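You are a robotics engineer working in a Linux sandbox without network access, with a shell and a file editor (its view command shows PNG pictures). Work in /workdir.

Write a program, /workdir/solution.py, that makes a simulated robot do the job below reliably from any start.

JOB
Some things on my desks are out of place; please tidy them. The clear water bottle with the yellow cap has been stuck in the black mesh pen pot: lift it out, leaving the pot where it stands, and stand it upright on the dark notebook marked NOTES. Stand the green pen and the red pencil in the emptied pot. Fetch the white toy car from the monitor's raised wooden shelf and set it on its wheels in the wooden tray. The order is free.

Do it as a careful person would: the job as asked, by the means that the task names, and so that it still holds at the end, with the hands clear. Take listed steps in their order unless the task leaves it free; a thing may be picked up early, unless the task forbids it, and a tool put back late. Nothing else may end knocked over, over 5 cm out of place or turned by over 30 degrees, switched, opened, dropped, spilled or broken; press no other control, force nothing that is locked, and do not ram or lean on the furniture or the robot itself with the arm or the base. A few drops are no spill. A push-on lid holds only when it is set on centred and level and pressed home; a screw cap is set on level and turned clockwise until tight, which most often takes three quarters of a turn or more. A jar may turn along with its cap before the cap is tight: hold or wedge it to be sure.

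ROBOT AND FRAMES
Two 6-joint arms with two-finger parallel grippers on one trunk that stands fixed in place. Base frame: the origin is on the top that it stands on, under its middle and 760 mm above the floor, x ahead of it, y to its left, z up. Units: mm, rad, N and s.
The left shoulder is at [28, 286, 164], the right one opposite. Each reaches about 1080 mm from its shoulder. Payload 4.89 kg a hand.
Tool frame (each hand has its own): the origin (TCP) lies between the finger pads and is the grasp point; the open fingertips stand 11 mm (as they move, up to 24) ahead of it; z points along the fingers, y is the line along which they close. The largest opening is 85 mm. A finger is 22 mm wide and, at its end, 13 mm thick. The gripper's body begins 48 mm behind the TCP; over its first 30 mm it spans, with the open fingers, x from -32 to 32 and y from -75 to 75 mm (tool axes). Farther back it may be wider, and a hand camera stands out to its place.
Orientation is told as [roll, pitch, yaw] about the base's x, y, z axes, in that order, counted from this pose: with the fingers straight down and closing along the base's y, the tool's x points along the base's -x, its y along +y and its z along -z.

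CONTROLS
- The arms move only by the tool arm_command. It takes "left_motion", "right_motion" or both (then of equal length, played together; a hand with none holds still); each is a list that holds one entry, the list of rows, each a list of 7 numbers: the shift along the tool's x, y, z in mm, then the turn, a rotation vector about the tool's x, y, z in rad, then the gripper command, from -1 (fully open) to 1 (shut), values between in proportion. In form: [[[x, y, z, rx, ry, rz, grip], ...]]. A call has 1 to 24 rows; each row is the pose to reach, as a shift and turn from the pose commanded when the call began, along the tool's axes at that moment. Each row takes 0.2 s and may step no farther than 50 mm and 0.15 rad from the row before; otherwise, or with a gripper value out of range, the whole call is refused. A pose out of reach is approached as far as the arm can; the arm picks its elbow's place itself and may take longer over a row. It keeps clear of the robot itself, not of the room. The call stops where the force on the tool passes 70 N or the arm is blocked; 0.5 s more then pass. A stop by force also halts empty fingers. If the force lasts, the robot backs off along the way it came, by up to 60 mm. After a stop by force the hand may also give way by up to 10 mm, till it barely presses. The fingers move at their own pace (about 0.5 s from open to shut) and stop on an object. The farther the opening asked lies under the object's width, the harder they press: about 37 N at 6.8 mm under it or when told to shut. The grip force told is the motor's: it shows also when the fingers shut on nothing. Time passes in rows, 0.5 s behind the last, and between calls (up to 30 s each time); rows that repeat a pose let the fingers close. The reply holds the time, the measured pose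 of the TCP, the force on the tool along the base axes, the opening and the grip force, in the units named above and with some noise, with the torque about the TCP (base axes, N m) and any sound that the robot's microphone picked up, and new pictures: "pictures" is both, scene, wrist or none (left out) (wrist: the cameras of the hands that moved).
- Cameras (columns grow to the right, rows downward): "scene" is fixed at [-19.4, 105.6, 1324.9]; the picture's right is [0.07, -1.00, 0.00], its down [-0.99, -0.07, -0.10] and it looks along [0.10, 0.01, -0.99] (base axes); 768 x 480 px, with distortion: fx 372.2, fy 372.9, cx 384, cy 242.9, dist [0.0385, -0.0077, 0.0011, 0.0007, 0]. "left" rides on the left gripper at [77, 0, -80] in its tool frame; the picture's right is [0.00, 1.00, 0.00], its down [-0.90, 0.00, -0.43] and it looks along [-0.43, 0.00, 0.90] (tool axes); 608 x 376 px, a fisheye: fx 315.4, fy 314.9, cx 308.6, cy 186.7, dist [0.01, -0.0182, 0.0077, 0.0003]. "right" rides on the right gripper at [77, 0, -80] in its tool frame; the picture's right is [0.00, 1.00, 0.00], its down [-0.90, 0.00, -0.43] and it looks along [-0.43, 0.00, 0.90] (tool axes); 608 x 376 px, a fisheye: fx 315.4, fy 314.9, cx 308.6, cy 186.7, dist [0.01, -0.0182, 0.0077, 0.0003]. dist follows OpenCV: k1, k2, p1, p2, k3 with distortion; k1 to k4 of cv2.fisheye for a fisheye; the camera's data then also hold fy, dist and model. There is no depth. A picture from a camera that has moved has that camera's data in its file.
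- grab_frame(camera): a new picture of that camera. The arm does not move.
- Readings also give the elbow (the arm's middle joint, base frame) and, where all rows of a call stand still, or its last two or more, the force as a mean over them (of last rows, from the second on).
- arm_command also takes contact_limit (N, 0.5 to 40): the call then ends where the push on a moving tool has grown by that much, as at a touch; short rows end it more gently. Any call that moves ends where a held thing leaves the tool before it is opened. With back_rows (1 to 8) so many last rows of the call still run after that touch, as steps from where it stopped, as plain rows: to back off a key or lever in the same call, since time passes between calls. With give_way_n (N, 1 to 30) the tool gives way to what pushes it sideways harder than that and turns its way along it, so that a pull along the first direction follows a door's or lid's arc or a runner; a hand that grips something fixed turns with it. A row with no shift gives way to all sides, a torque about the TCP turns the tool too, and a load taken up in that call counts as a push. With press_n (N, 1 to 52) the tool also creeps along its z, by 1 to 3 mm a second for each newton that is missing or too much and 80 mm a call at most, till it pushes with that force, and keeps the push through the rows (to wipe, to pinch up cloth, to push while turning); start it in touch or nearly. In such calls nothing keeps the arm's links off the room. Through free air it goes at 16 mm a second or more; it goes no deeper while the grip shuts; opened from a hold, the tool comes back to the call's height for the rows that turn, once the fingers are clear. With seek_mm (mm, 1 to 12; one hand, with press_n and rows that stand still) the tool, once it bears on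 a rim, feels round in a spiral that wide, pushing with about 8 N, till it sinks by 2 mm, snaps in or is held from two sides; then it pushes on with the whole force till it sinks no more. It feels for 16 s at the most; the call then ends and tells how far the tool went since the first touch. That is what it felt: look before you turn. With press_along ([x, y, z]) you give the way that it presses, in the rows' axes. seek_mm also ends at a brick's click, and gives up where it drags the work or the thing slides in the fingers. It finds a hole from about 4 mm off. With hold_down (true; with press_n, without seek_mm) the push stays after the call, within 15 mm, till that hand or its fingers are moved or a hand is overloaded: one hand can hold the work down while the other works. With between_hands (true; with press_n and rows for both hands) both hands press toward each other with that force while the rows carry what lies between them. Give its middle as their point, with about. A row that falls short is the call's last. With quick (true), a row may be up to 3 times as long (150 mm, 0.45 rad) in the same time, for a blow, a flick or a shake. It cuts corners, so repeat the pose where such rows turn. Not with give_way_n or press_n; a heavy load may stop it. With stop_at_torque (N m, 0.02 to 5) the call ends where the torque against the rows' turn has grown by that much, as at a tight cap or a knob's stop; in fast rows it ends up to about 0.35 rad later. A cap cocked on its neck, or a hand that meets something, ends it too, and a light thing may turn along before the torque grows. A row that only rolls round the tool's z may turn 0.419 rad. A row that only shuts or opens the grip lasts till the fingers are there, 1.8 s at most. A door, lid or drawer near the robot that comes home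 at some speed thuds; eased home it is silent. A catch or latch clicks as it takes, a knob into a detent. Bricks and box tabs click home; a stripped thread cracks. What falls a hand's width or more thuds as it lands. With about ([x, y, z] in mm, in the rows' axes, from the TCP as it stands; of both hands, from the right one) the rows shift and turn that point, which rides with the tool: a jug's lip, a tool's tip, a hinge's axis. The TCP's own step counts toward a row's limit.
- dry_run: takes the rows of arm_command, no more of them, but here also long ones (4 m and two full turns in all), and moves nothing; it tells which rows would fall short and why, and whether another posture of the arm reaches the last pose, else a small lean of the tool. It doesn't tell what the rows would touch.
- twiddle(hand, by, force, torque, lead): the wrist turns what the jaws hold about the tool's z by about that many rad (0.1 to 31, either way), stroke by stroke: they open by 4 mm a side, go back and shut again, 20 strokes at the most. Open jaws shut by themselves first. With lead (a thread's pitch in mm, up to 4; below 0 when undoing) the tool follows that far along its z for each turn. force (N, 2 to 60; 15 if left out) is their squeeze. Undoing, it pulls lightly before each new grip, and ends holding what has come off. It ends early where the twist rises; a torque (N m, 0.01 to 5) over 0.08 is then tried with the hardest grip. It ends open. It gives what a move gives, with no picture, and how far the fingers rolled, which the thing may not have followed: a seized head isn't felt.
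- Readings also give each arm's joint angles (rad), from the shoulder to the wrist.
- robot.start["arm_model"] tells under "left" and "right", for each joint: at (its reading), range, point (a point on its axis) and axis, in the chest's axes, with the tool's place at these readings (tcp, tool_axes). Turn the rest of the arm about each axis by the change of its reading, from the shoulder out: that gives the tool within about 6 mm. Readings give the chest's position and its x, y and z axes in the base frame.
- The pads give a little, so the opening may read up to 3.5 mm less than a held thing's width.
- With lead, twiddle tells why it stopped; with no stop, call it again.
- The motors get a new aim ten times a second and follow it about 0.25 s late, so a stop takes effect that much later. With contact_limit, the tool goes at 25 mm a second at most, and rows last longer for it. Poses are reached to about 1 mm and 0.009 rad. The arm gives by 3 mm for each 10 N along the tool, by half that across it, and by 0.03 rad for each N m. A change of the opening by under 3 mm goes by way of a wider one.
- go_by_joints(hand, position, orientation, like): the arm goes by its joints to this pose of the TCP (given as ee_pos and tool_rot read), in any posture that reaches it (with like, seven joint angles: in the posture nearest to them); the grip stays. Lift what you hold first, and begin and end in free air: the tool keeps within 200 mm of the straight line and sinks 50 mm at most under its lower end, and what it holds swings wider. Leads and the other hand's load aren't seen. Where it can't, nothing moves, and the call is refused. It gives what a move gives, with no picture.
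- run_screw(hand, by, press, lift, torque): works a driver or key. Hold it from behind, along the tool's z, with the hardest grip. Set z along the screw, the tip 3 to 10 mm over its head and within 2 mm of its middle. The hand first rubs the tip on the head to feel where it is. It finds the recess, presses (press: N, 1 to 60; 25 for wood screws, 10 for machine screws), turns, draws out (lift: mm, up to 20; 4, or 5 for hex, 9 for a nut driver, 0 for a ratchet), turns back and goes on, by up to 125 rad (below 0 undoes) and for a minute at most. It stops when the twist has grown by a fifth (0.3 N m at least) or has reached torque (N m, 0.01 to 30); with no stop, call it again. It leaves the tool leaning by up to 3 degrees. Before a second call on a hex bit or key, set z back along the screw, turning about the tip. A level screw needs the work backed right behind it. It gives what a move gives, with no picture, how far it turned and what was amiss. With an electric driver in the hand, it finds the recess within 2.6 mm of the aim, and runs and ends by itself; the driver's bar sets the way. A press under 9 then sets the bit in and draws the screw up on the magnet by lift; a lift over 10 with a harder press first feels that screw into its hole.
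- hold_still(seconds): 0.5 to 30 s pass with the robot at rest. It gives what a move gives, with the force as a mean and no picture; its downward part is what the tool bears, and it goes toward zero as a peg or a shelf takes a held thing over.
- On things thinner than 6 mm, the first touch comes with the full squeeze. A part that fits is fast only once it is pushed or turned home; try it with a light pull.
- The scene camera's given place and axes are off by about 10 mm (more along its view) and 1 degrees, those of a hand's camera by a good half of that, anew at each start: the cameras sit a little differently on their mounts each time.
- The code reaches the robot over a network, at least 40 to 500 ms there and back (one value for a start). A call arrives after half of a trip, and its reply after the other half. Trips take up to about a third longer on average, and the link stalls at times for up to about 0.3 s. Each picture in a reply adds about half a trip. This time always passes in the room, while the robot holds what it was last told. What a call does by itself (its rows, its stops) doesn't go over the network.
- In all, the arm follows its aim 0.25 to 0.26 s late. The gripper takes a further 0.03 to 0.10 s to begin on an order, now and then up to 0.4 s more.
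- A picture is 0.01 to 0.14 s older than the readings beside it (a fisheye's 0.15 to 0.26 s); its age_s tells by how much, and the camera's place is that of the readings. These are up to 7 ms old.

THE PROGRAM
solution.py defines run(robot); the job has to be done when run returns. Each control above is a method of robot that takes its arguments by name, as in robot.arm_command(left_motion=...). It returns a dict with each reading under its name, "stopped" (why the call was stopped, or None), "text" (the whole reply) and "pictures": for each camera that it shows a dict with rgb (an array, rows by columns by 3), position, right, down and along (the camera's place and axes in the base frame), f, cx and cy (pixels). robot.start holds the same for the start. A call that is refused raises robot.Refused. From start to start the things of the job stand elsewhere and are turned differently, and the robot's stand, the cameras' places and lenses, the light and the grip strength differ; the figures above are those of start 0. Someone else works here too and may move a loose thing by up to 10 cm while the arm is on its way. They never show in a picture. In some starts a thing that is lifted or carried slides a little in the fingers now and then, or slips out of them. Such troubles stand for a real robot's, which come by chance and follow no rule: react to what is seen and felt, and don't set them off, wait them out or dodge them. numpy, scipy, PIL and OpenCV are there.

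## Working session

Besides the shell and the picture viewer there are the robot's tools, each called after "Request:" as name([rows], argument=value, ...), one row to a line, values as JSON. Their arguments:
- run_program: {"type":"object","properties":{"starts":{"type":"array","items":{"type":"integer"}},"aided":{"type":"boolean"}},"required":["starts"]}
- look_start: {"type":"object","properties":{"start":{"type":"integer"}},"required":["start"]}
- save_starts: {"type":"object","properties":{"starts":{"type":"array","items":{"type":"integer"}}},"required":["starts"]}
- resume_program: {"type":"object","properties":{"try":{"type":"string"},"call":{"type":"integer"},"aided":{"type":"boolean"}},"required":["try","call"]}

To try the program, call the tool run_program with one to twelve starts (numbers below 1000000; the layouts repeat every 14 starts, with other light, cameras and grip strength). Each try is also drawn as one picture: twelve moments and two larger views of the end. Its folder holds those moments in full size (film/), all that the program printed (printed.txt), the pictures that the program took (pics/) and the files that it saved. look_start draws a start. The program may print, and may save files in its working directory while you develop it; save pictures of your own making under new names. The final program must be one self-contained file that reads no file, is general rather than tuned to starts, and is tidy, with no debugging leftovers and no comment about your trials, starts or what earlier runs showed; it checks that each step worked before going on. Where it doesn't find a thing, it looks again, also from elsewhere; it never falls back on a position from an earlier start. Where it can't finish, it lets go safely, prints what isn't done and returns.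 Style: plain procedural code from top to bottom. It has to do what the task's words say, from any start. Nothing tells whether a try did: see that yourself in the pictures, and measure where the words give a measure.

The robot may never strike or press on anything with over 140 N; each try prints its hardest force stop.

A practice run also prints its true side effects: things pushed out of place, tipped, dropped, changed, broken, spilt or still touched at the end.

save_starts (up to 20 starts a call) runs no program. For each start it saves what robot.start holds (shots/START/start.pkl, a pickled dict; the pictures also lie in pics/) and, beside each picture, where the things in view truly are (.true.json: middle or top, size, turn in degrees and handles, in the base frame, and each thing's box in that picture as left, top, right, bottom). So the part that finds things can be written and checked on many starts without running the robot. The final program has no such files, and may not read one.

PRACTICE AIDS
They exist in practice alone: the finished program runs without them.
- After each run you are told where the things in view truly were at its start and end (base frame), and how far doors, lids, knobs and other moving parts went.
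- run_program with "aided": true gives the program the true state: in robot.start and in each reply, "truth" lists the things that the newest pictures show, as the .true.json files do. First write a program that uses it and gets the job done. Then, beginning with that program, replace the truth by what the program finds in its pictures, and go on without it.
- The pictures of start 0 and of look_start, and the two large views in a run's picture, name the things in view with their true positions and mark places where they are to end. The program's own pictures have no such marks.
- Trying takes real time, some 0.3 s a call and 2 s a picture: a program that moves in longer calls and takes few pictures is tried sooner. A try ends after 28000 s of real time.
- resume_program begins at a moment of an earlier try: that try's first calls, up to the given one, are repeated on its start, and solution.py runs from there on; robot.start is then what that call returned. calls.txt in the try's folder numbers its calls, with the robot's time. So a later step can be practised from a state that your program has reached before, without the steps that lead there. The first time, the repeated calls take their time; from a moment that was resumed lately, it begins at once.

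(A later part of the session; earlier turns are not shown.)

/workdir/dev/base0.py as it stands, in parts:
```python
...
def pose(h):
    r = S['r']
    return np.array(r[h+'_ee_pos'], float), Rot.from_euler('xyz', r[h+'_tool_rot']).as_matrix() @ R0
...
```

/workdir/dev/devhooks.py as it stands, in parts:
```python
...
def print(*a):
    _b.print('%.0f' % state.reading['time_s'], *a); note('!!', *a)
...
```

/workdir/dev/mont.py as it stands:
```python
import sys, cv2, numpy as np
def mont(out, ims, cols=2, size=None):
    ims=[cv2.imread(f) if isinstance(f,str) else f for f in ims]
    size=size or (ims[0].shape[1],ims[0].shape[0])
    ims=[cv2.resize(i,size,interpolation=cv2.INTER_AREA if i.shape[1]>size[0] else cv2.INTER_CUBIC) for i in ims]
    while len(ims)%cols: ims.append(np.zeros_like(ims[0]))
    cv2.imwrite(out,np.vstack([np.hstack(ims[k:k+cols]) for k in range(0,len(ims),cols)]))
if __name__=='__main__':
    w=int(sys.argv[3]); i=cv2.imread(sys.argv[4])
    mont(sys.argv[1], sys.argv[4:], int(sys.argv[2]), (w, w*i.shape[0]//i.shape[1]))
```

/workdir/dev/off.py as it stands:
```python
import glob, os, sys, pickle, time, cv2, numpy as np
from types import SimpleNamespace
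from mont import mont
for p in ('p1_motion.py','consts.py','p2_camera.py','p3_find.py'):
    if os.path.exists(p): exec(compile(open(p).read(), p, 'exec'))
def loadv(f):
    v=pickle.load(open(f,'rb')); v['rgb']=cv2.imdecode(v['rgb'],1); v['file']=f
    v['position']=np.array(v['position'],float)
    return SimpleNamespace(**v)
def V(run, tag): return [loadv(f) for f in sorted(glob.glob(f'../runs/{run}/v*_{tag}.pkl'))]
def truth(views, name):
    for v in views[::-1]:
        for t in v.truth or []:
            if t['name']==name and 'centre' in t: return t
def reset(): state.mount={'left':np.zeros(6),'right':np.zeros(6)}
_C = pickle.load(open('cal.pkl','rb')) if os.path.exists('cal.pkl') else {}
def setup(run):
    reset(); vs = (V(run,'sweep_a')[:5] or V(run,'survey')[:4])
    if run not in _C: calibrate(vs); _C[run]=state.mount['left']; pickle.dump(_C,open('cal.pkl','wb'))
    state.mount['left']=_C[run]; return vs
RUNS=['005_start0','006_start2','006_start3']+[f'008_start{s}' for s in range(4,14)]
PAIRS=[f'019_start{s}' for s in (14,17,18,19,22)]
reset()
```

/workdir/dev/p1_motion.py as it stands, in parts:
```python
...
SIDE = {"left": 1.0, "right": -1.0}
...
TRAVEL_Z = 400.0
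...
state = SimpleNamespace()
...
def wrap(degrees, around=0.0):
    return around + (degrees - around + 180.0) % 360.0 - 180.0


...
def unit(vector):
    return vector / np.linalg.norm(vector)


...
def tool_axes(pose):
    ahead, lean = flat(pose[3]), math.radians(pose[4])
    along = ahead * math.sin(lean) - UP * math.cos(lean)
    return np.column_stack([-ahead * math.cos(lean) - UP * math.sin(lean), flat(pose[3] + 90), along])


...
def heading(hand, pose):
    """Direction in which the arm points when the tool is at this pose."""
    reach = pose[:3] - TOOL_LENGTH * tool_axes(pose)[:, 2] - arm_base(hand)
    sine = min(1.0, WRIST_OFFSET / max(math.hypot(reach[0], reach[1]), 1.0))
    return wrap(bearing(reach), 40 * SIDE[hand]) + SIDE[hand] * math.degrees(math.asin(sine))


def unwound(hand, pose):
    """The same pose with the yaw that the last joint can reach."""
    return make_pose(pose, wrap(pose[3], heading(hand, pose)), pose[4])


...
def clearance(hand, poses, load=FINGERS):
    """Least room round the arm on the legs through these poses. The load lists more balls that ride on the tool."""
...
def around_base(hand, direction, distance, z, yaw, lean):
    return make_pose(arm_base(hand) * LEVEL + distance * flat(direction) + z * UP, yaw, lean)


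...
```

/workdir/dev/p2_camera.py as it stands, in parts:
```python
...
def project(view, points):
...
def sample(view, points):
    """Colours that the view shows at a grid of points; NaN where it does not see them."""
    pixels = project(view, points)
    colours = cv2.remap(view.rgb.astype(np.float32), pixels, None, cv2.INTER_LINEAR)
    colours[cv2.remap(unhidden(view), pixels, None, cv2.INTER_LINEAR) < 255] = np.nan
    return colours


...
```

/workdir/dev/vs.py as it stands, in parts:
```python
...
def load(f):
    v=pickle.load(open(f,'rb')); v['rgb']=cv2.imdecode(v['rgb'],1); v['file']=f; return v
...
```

View /workdir/dev/v.png

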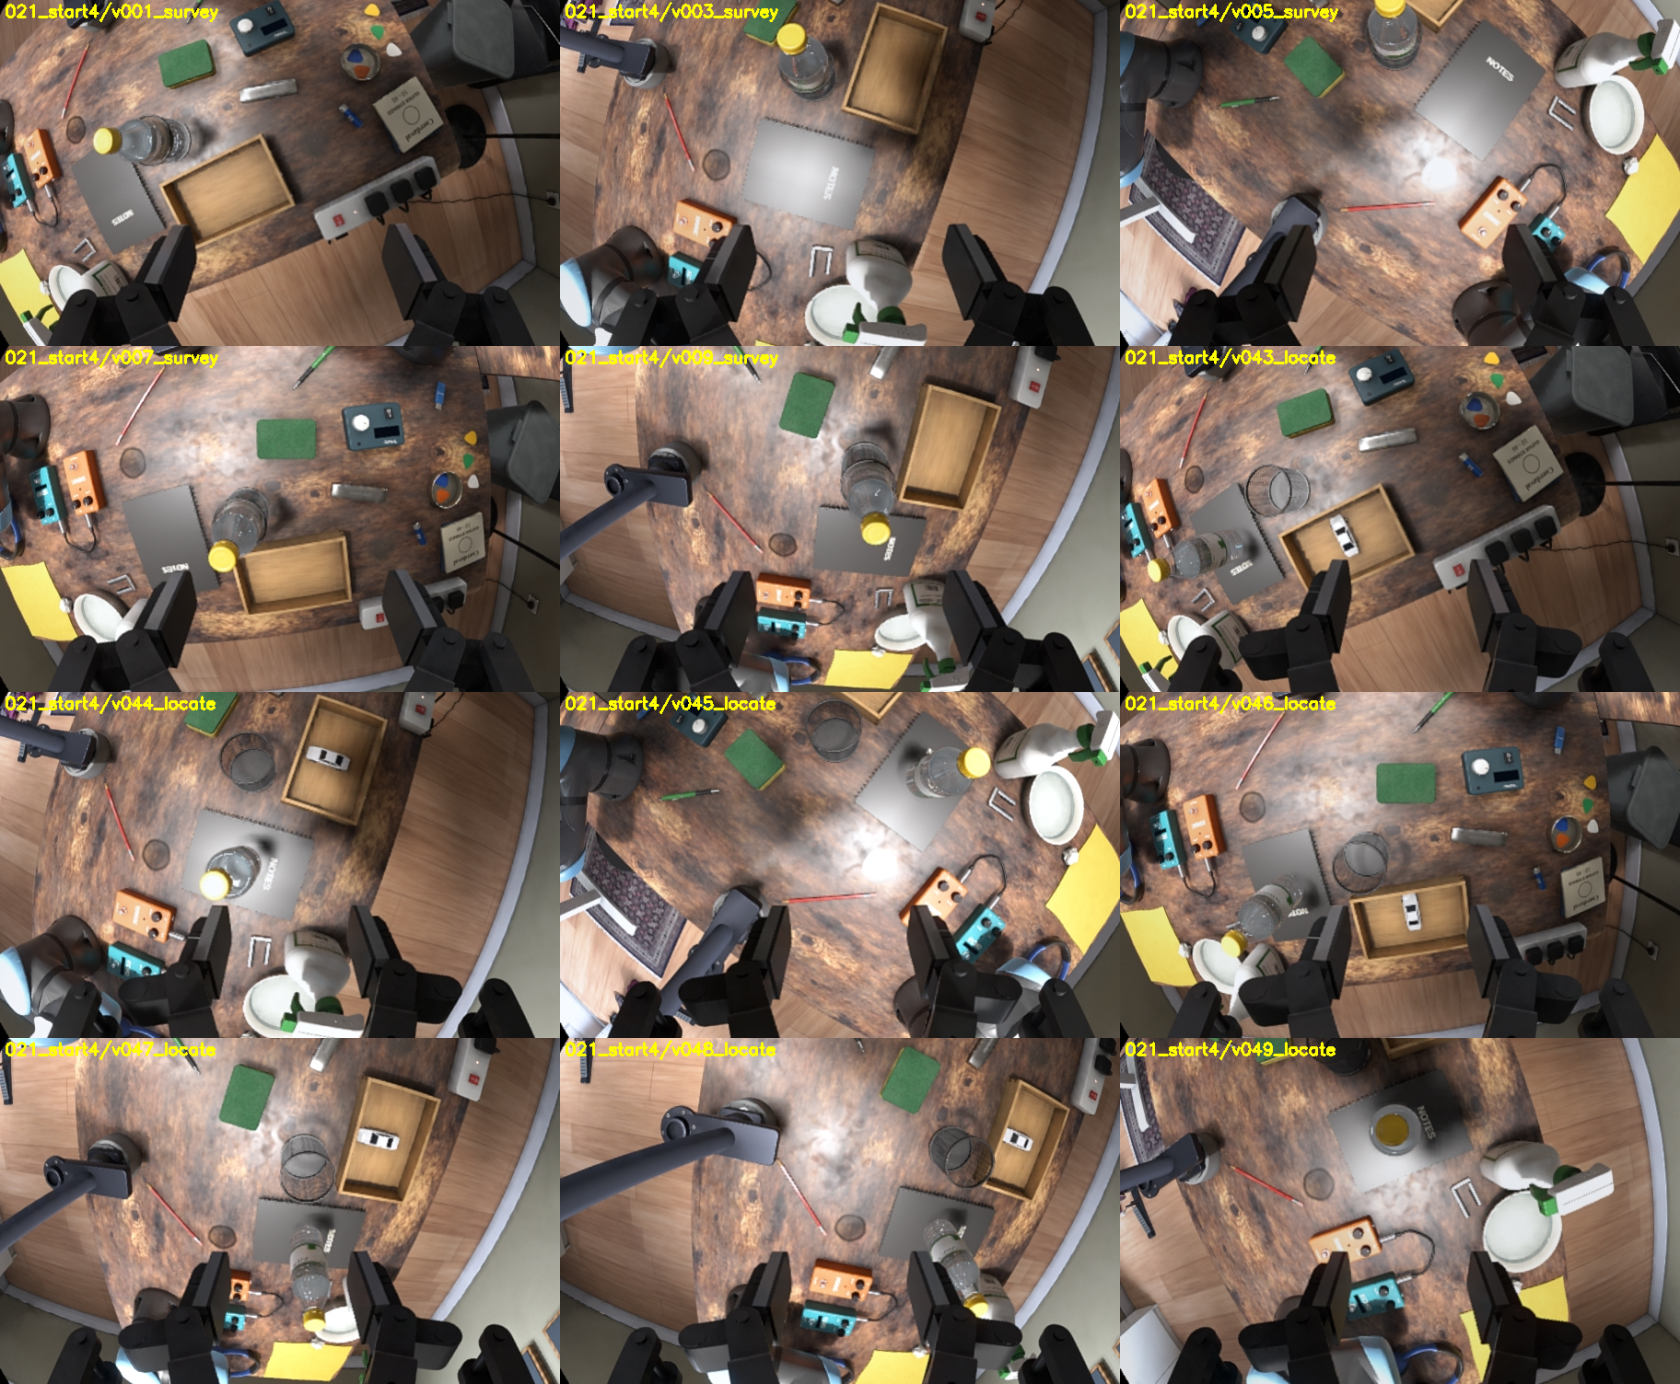

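```bash
cd /workdir/dev; cat > t_cov.py <<'EOF'
from off import *
import pickle
st = pickle.load(open('../shots/0/start.pkl','rb'))
state.robot = SimpleNamespace(start=st); state.posts=[]; state.places={}
v0 = V('021_start4','survey')[0]
def synth(hand, pose, gap=85):
    A = tool_axes(pose); v = SimpleNamespace(**v0.__dict__)
    v.position = pose[:3] + A @ [77,0,-80]; v.right = A @ [0,1,0]; v.down = A @ unit(np.array([-.9,0,-.43])); v.along = A @ unit(np.array([-.43,0,.9]))
    v.tool = (pose[:3], A); v.gap = gap; v.hand=hand; return v
def lookouts(hand, table):
    return [around_base(hand, SIDE[hand] * direction, distance, TRAVEL_Z, SIDE[hand] * yaw, lean) for direction, distance, yaw, lean in table]
xs=np.arange(800,-200,-5.); ys=np.arange(600,-600,-5.)
P=np.stack([*np.meshgrid(xs,ys,indexing='ij'),np.zeros((len(xs),len(ys)))],-1)
def cover(hand, table):
    c=0
    for p in lookouts(hand, table):
        v=synth(hand,p); m=np.isfinite(sample(v,P)[...,0]) & (np.linalg.norm(P-v.position,axis=-1)<680)
        c=c+cv2.erode(m.astype(np.uint8), cv2.getStructuringElement(cv2.MORPH_ELLIPSE,(25,25)))
        print(p.round(), round(clearance(hand,[unwound(hand,p)])), round(wrap(p[3]-heading(hand,p))))
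    return c
if __name__=='__main__':
    ims=[]
    for tb in eval(sys.argv[1]):
        c=cover('left',tb); cols=np.array([(0,0,0),(0,0,255),(0,200,255),(0,200,0),(200,200,0)]+[(255,255,255)]*9,np.uint8)
        im=cv2.resize(cols[c],None,fx=3,fy=3,interpolation=0)
        f=lambda x,y:(int((600-y)/5*3),int((800-x)/5*3))
        cv2.rectangle(im,f(650,330),f(0,-330),(255,0,255),1)
        for b in ((60,420),(60,-420),(-20,0)): cv2.circle(im,f(*b),40,(255,0,0),2)
        ims.append(im); print()
    cv2.imwrite('v.png',np.hstack(ims))
EOF
python3 t_cov.py "[FRONT_LOOKOUTS, [(-25, 470, -25, -20), (-52, 640, -72, -20), (-72, 520, -142, -15), (-50, 380, -10, -10), (-60, 330, -130, -10), (-35,270,-60,-20)]]"
```

```text
[486. 221. 400. -25. -20.] 351 -14
[454. -84. 400. -72. -20.] 280 -28
[ 221.  -75.  400. -142.  -15.] 69 -78
[304. 129. 400. -10. -10.] 244 17
[304. 129. 400. -80.   5.] 222 -53

[486. 221. 400. -25. -20.] 351 -14
[454. -84. 400. -72. -20.] 280 -28
[ 221.  -75.  400. -142.  -15.] 69 -78
[304. 129. 400. -10. -10.] 244 17
[ 225.  134.  400. -130.  -10.] 145 -86
[281. 265. 400. -60. -20.] 256 -42
```

View /workdir/dev/v.png

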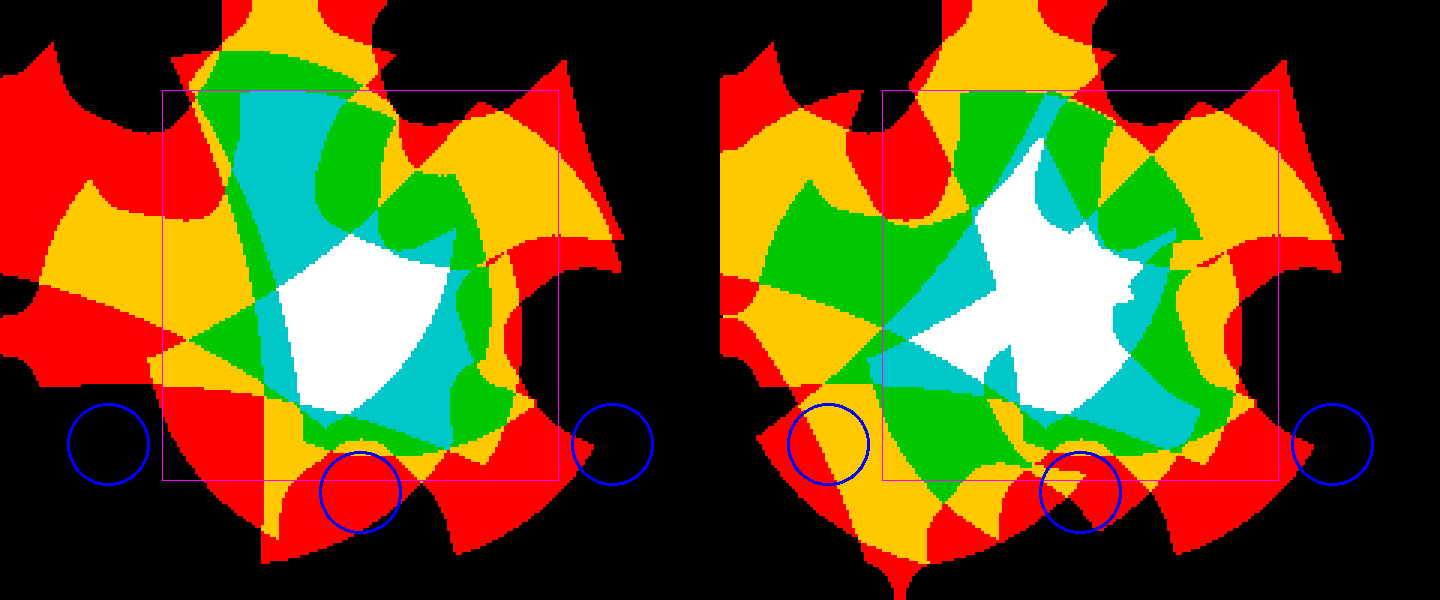

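```bash
cd /workdir/dev; tail -32 ../runs/021_start8/log.txt | cut -c1-220; echo; grep -n -A40 "plan_stick" ../runs/021_start6/log.txt | cut -c1-200 | head -70; ls ../runs/021_start8 | tail -8
```

```text
146 238.2 stop stopped in row 19 (left hand): the force on the tool changed by as much as was asked; the  [482.5, 60.1, 37.7] [-1.0, -0.4, -0.5]
148 240.4 set_opening 55 55.5 [480.9  59.4  38.9   0.  -42. ]
155 250.2 find car [39, 40] [471.1  59.6  13.3] err [ 1.1  0.6 -4.7] yaw 178 (178.0) up True 
155 250.2 find tray [39, 40] [481.9  63.8  45. ] err [ 1.9  3.8 22. ] yaw 90 (90.0) 0.7774394750595093
161 257.0 find pot [41, 42] [351.4   2.4  96. ] err [ 1.4  2.4 47. ] 0.6331868569056194
167 266.2 find pen [43, 44] [ 60.6 134.8   5. ] err [-0.4  1.8  0. ] (9.0, 51.0) (array([ 4.367018  , 11.42978466]), 2, array([0.1, 6.9], dtype=float32))
168 266.2 plan_stick left pen [102. 147.  27.  17. -35.] -30 9.0 -38
169 270.2 set_opening 36 36.4 [ 39.2 170.1 321.8 -62.2  -9.9]
172 275.9 barrel_end 45 101.0
173 279.9 stop stopped in row 14 (left hand): the force on the tool changed by as much as was asked; the  [103.5, 147.9, 25.2] [0.5, -0.3, 0.5]
175 282.1 set_opening 0 9.1 [103.5 147.9  26.6  16.7 -34.9]
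177 283.2 barrel_end 46 104.0
181 290.2 find pot [47] [349.6   0.8  96. ] err [-0.4  0.8 47. ] 0.6672777334849039
184 294.7 barrel_end 48 104.0
184 294.7 hanging_stick [84.3 -0.  85.3] 35 planned [81.8 -0.  83.5] truth (76, [139.0, 279.0], 'est foot z', array([334.3,   9.4, 138.2]))
187 304.4 stop stopped in row 15 (left hand): the force on the tool changed by as much as was asked; the  [351.2, -0.8, 121.7] [0.5, -1.1, 0.8]
188 305.8 set_opening 30 29.9 [351.2  -0.7 121.7 -30.4  41. ]
198 318.3 find pot [49, 50, 51] [349.9   3.1  96. ] err [-0.1  3.1 47. ] 0.7694861570994059
198 318.3 stands_in_pot pen True [1.   1.   1.   1.   1.   0.89]
204 327.5 find pot [52, 53] [350.7   2.7  96. ] err [ 0.7  2.7 47. ] 0.6450777848561605
210 335.8 find pencil [54, 55] [218.7 -78.1   4. ] err [-0.3 10.9  0. ] (13.0, 24.0) (array([5.39328342, 3.97067861]), 2, array([0.7, 1.4], dtype=float32))
211 335.8 plan_stick left pencil [ 219. -107.   27.  -89.  -35.] -90 24.0 -36
212 339.7 set_opening 36 36.1 [ 183.5 -150.3  318.6  -58.3  -10.1]
215 344.2 barrel_end 56 87.0
217 349.2 set_opening 0 7.6 [ 219.4 -107.2   26.9  -89.1  -35.2]
219 350.3 barrel_end 57 87.0
223 355.8 find pot [58] [350.1   1.8  96. ] err [ 0.1  1.8 47. ] 0.9402585824330648
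226 360.1 barrel_end 59 87.0
226 360.1 hanging_stick [82.   0.  84.9] 35 planned [81.2  0.  84.4] truth (76, [150.0, 319.0], 'est foot z', array([344.5,  23.4, 139.8]))
230 371.1 set_opening 30 30.1 [343.4   5.1 113.1 -90.3  41. ]
240 384.3 find pot [60, 61, 62] [349.8   2.9  96. ] err [-0.2  2.9 47. ] 0.7414129495620727
240 384.3 stands_in_pot pencil True [1.   1.   0.98 1.   1.   1.  ]

35:146 282.8 plan_stick left pen [ 184.    0.   27. -189.  -15.] -60 9.0 -13
36-147 288.5 set_opening 36 36.4 [187.4 -65.6 318.7 -52.5  -9.8]
37-151 297.3 barrel_end 39 103.0
38-153 303.2 set_opening 0 9.7 [ 185.4   -0.8   26.4 -188.9  -15. ]
39-155 304.6 barrel_end 40 101.0
40-157 307.9 stop stopped in row 1 (left hand): the held thing left the tool; the commanded pose is now the  [184.8, -0.3, 58.0] [0.5, -0.2, -0.2]
41-157 307.9 !! pen: the left arm did not get where it should (stopped in row 1 (left hand): the held thing left the tool; the commanded pose is now the measured one)
42-158 309.6 set_opening 30.0 30.0 [ 184.7   -0.2   57.8 -189.6  -15. ]
43-167 325.9 find pot [41, 42] [399.9   2.4  96. ] err [-0.1  2.4 47. ] 0.7004597783088684
44-173 336.0 find pen [43, 44] [217.6   0.3   5. ] err [-1.4  0.3  1. ] (9.0, 51.0) (array([8.24477196, 6.95277497]), 2, array([0.2, 4. ], dtype=float32))
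45:174 336.0 plan_stick left pen [256.  -5.  27.  -9. -25.] -30 51.0 -13
46-175 341.4 set_opening 36 35.9 [191.3 -69.  322.  -52.5 -10.2]
47-178 346.7 barrel_end 45 59.0
48-180 352.6 set_opening 0 12.1 [256.4  -5.3  27.   -8.4 -24.9]
49-182 353.9 barrel_end 46 59.0
50-186 361.0 find pot [47] [398.4   0.4  96. ] err [-1.6  0.4 47. ] 0.5998193820317587
51-189 366.8 barrel_end 48 59.0
52-189 366.8 hanging_stick [90.7  0.  66.5] 25 planned [90.7  0.  66.5] truth (85, [138.0, 280.0], 'est foot z', array([385.8,   8.3, 139.7]))
53-192 378.0 stop stopped in row 15 (left hand): the held thing left the tool; the commanded pose is now the [397.6, 1.2, 109.6] [0.7, 0.7, 0.5]
54-192 378.0 !! pen: stopped in row 15 (left hand): the held thing left the tool; the commanded pose is now the measured one
55-193 379.6 set_opening 30.1 29.9 [397.6   1.2 109.6 -29.9  50.7]
56-200 390.8 find pot [49, 50] [400.4   2.5  96. ] err [ 0.4  2.5 47. ] 0.6133090853691101
57-206 401.1 find pen [51, 52] None 1.0
58-209 405.5 find pen [51, 52, 53] None 0.3935491144657135
59-212 410.4 find pen [51, 52, 53, 54] None 1.0
60-215 415.9 find pen [52, 53, 54, 55] None 0.3085796535015106
61-218 422.7 find pen [53, 54, 55, 56] [397.   -5.8  61.3] err [-1.   2.2 -1.7] (9.0, 51.0) (array([114.5370154 ,  42.80344458]), 2, array([0.5, 7.1], dtype=float32))
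62:218 422.7 plan_stick left pen None
63-250 477.9 calibrate (np.int64(805), np.float64(0.6096329311503783)) [ 0.003 -0.011  0.001 -1.046 -1.492 -4.849]
64-250 477.9 find cap [57, 59, 61, 63, 65] [ 433.5 -157.3  220.9] err [-1.5 -0.3 -2.1] 
65-250 477.9 find notebook [57, 59, 61, 63, 65] [ 434.4 -161.5   13. ] err [-5.6 -1.5  6. ] yaw 3 (-88.0) 0.8529803156852722
66-250 477.9 find tray [57, 59, 61, 63, 65] [527.9  56.   45. ] err [-2.1 -4.  22. ] yaw 90 (90.0) 0.877464771270752
67-250 477.9 find pen [57, 59, 61, 63, 65] [396.3  -6.9  61.3] err [-1.7  1.1 -1.7] (9.0, 51.0) (array([118.03189143,  39.85743979]), 2, array([0.4, 1.9], dtype=float32))
68-250 477.9 find pencil [57, 59, 61, 63, 65] [  77.  -142.6    4. ] err [-1.   0.4  0. ] (24.0, 13.0) (array([1.99528114, 2.52823856]), 2, array([5.9, 0.4], dtype=float32))
69-250 477.9 find car [] None 
70-250 477.9 survey 1168
71-256 498.3 find pen [67, 68] [395.4  -5.7  64.9] err [-2.6  2.3  1.9] (9.0, 51.0) (array([109.22161628,  51.60240157]), 2, array([0.2, 2. ], dtype=float32))
72:256 498.3 plan_stick right pen None
73-256 498.3 !! pen: neither arm has room to take the pen
74-263 507.9 find pot [69, 70] [399.2  -2.6  96. ] err [-0.8 -2.6 47. ] 0.5716437896092733
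75-269 518.4 find pen [71, 72] [395.3  -5.5  62.2] err [-2.7  2.5 -0.8] (9.0, 51.0) (array([107.07906784,  48.59461305]), 2, array([0.4, 1.6], dtype=float32))
76:269 518.4 plan_stick right pen None
77-320 602.9 calibrate (np.int64(901), np.float64(0.6048532912538149)) [-0.004  0.003 -0.005  0.152 -4.864  4.215]
78-320 602.9 find cap [73, 75, 77, 79, 81] None 
79-320 602.9 find notebook [73, 75, 77, 79, 81] [ 437.7 -157.7   13. ] err [-2.3  2.3  6. ] yaw 0 (-88.0) 0.7463343739509583
80-320 602.9 find tray [73, 75, 77, 79, 81] [527.7  61.3  45. ] err [-2.3  1.3 22. ] yaw 90 (90.0) 0.6856958866119385
81-320 602.9 find pen [73, 75, 77, 79, 81] [396.5  -5.2  65.1] err [-1.5  2.8  2.1] (9.0, 51.0) (array([115.17207255,  48.3956703 ]), 3, array([0.5, 7.2], dtype=float32))
82-320 602.9 find pencil [73, 75, 77, 79, 81] [  76.9 -141.8    4. ] err [-1.1  1.2  0. ] (24.0, 13.0) (array([3.97751893, 5.53139064]), 3, array([8. , 1.5], dtype=float32))
83-320 602.9 find car [83, 85, 87] None 
84-320 602.9 survey 2209
85-327 633.6 find pen [89, 90] [397.6  -5.7  62.2] err [-0.4  2.3 -0.8] (9.0, 51.0) (array([116.80348754,  42.53881183]), 2, array([1.6, 7.3], dtype=float32))
86:327 633.6 plan_stick left pen None
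87-327 633.6 !! pen: neither arm has room to take the pen
88-334 643.6 find pot [91, 92] [401.    1.9  96. ] err [ 1.   1.9 47. ] 0.5950297117233276
89-340 654.0 find pen [93, 94] [397.5  -5.4  63.5] err [-0.5  2.6  0.5] (9.0, 51.0) (array([116.63054352,  44.89591675]), 2, array([1.5, 7.4], dtype=float32))
90:340 654.0 plan_stick left pen None
91-373 711.2 calibrate (np.int64(862), np.float64(0.5662518230846993)) [ 0.002 -0.011  0.003 -0.625 -1.843 -3.487]
92-373 711.2 find cap [95, 97, 99, 101, 103] [ 433.1 -157.4  219.8] err [-1.9 -0.4 -3.2] 
93-373 711.2 find notebook [95, 97, 99, 101, 103] [ 434.2 -160.8   13. ] err [-5.8 -0.8  6. ] yaw 0 (-88.0) 0.776068925857544
94-373 711.2 find tray [95, 97, 99, 101, 103] [524.2  55.2  45. ] err [-5.8 -4.8 22. ] yaw 90 (90.0) 0.8709043860435486
95-373 711.2 find pen [95, 97, 99, 101, 103] [394.2  -6.8  61.2] err [-3.8  1.2 -1.8] (9.0, 51.0) (array([109.98261786,  45.38562675]), 3, array([0.8, 1.4], dtype=float32))
96-373 711.2 find pencil [95, 97, 99, 101, 103] [  77.1 -142.7    4. ] err [-0.9  0.3 -0. ] (24.0, 13.0) (array([0.87318994, 3.15133897]), 2, array([5.9, 0.2], dtype=float32))
97-373 711.2 find car [] None 
98-373 711.2 survey 1042
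99-379 732.5 find pen [105, 106] [394.6  -5.2  62.9] err [-3.4  2.8 -0.1] (9.0, 51.0) (array([106.38392099,  50.1500362 ]), 2, array([0.3, 1.5], dtype=float32))
100:379 732.5 plan_stick right pen None
101-379 732.5 !! pen: neither arm has room to take the pen
102-386 741.9 find pot [107, 108] [399.   -1.6  96. ] err [-1.  -1.6 47. ] 0.5128101905186971
103-392 752.4 find pen [109, 110] [394.5  -5.1  61.8] err [-3.5  2.9 -1.2] (9.0, 51.0) (array([103.69437218,  49.80021518]), 2, array([0.2, 1.2], dtype=float32))
104:392 752.4 plan_stick right pen None
v055_locate.pkl
v056_stick_reach.pkl
v057_stick_reach.pkl
v058_move_stick.pkl
v059_stick_reach.pkl
v060_locate.pkl
v061_locate.pkl
v062_locate.pkl
```

```bash
cd /workdir/dev; python3 - <<'EOF'
from off import *
vs=V('021_start8','locate')
ims=[]
for v in vs[-10:-7]+vs[-3:]:
    state.mount['left']=v.mount
    c=project(v,np.array([350,0,70.])).astype(int); x,y=np.clip(c,(90,90),(608-90,376-90))
    ims.append(cv2.resize(v.rgb[y-90:y+90,x-90:x+90,::-1],None,fx=2.5,fy=2.5,interpolation=cv2.INTER_CUBIC))
    print(v.n,[(t['name'],t['centre'],t['tilt'],t.get('foot_top_z')) for t in v.truth if t['name'] in('pen','pencil') and 'centre' in t])
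mont('v.png',ims,3,(450,450))
EOF
```

```text
Traceback (most recent call last):
  File "<stdin>", line 8, in <module>
AttributeError: 'types.SimpleNamespace' object has no attribute 'n'
```

View /workdir/dev/v.png

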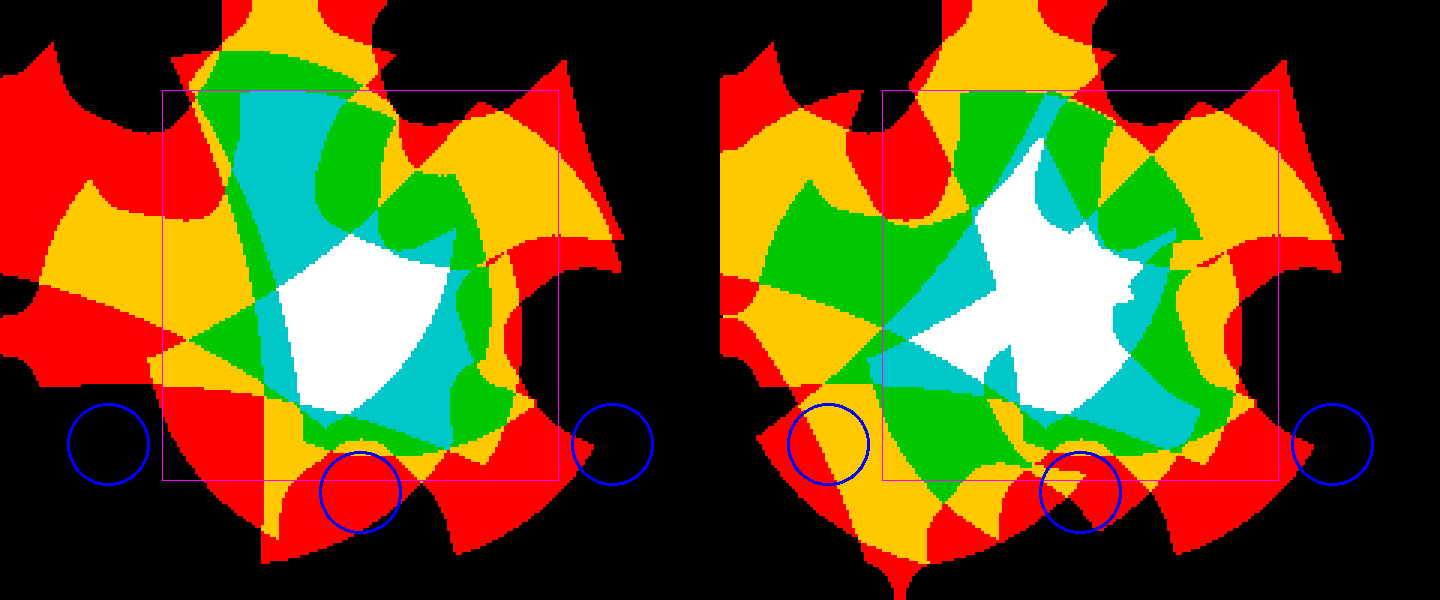

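```bash
cd /workdir/dev; python3 - <<'EOF'
from off import *
vs=V('021_start8','locate')
ims=[]
for v in vs[-10:-7]+vs[-3:]:
    state.mount['left']=v.mount
    c=project(v,np.array([350,0,70.])).astype(int); x,y=np.clip(c,(90,90),(608-90,376-90))
    ims.append(cv2.resize(v.rgb[y-90:y+90,x-90:x+90,::-1],None,fx=2.5,fy=2.5,interpolation=cv2.INTER_CUBIC))
    print(v.file[-15:],[(t['name'],t['centre'],t['tilt'],t.get('foot_top_z')) for t in v.truth if t['name'] in('pen','pencil') and 'centre' in t])
mont('v.png',ims,3,(400,400))
EOF
```

```text
v049_locate.pkl [('pen', [366.0, -10.0, 70.0], 67, [3.0, 138.0]), ('pencil', [219.0, -89.0, 4.0], 0, [0.0, 8.0])]
v050_locate.pkl [('pen', [366.0, -10.0, 70.0], 67, [3.0, 138.0]), ('pencil', [219.0, -89.0, 4.0], 0, [0.0, 8.0])]
v051_locate.pkl [('pen', [366.0, -10.0, 70.0], 67, [3.0, 138.0]), ('pencil', [219.0, -89.0, 4.0], 0, [0.0, 8.0])]
v060_locate.pkl [('pen', [367.0, -12.0, 71.0], 69, [3.0, 139.0]), ('pencil', [353.0, -14.0, 75.0], 100, [2.0, 147.0])]
v061_locate.pkl [('pen', [367.0, -12.0, 71.0], 69, [3.0, 139.0]), ('pencil', [353.0, -14.0, 75.0], 100, [2.0, 147.0])]
v062_locate.pkl [('pen', [367.0, -12.0, 71.0], 69, [3.0, 139.0]), ('pencil', [353.0, -14.0, 75.0], 100, [2.0, 147.0])]
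```

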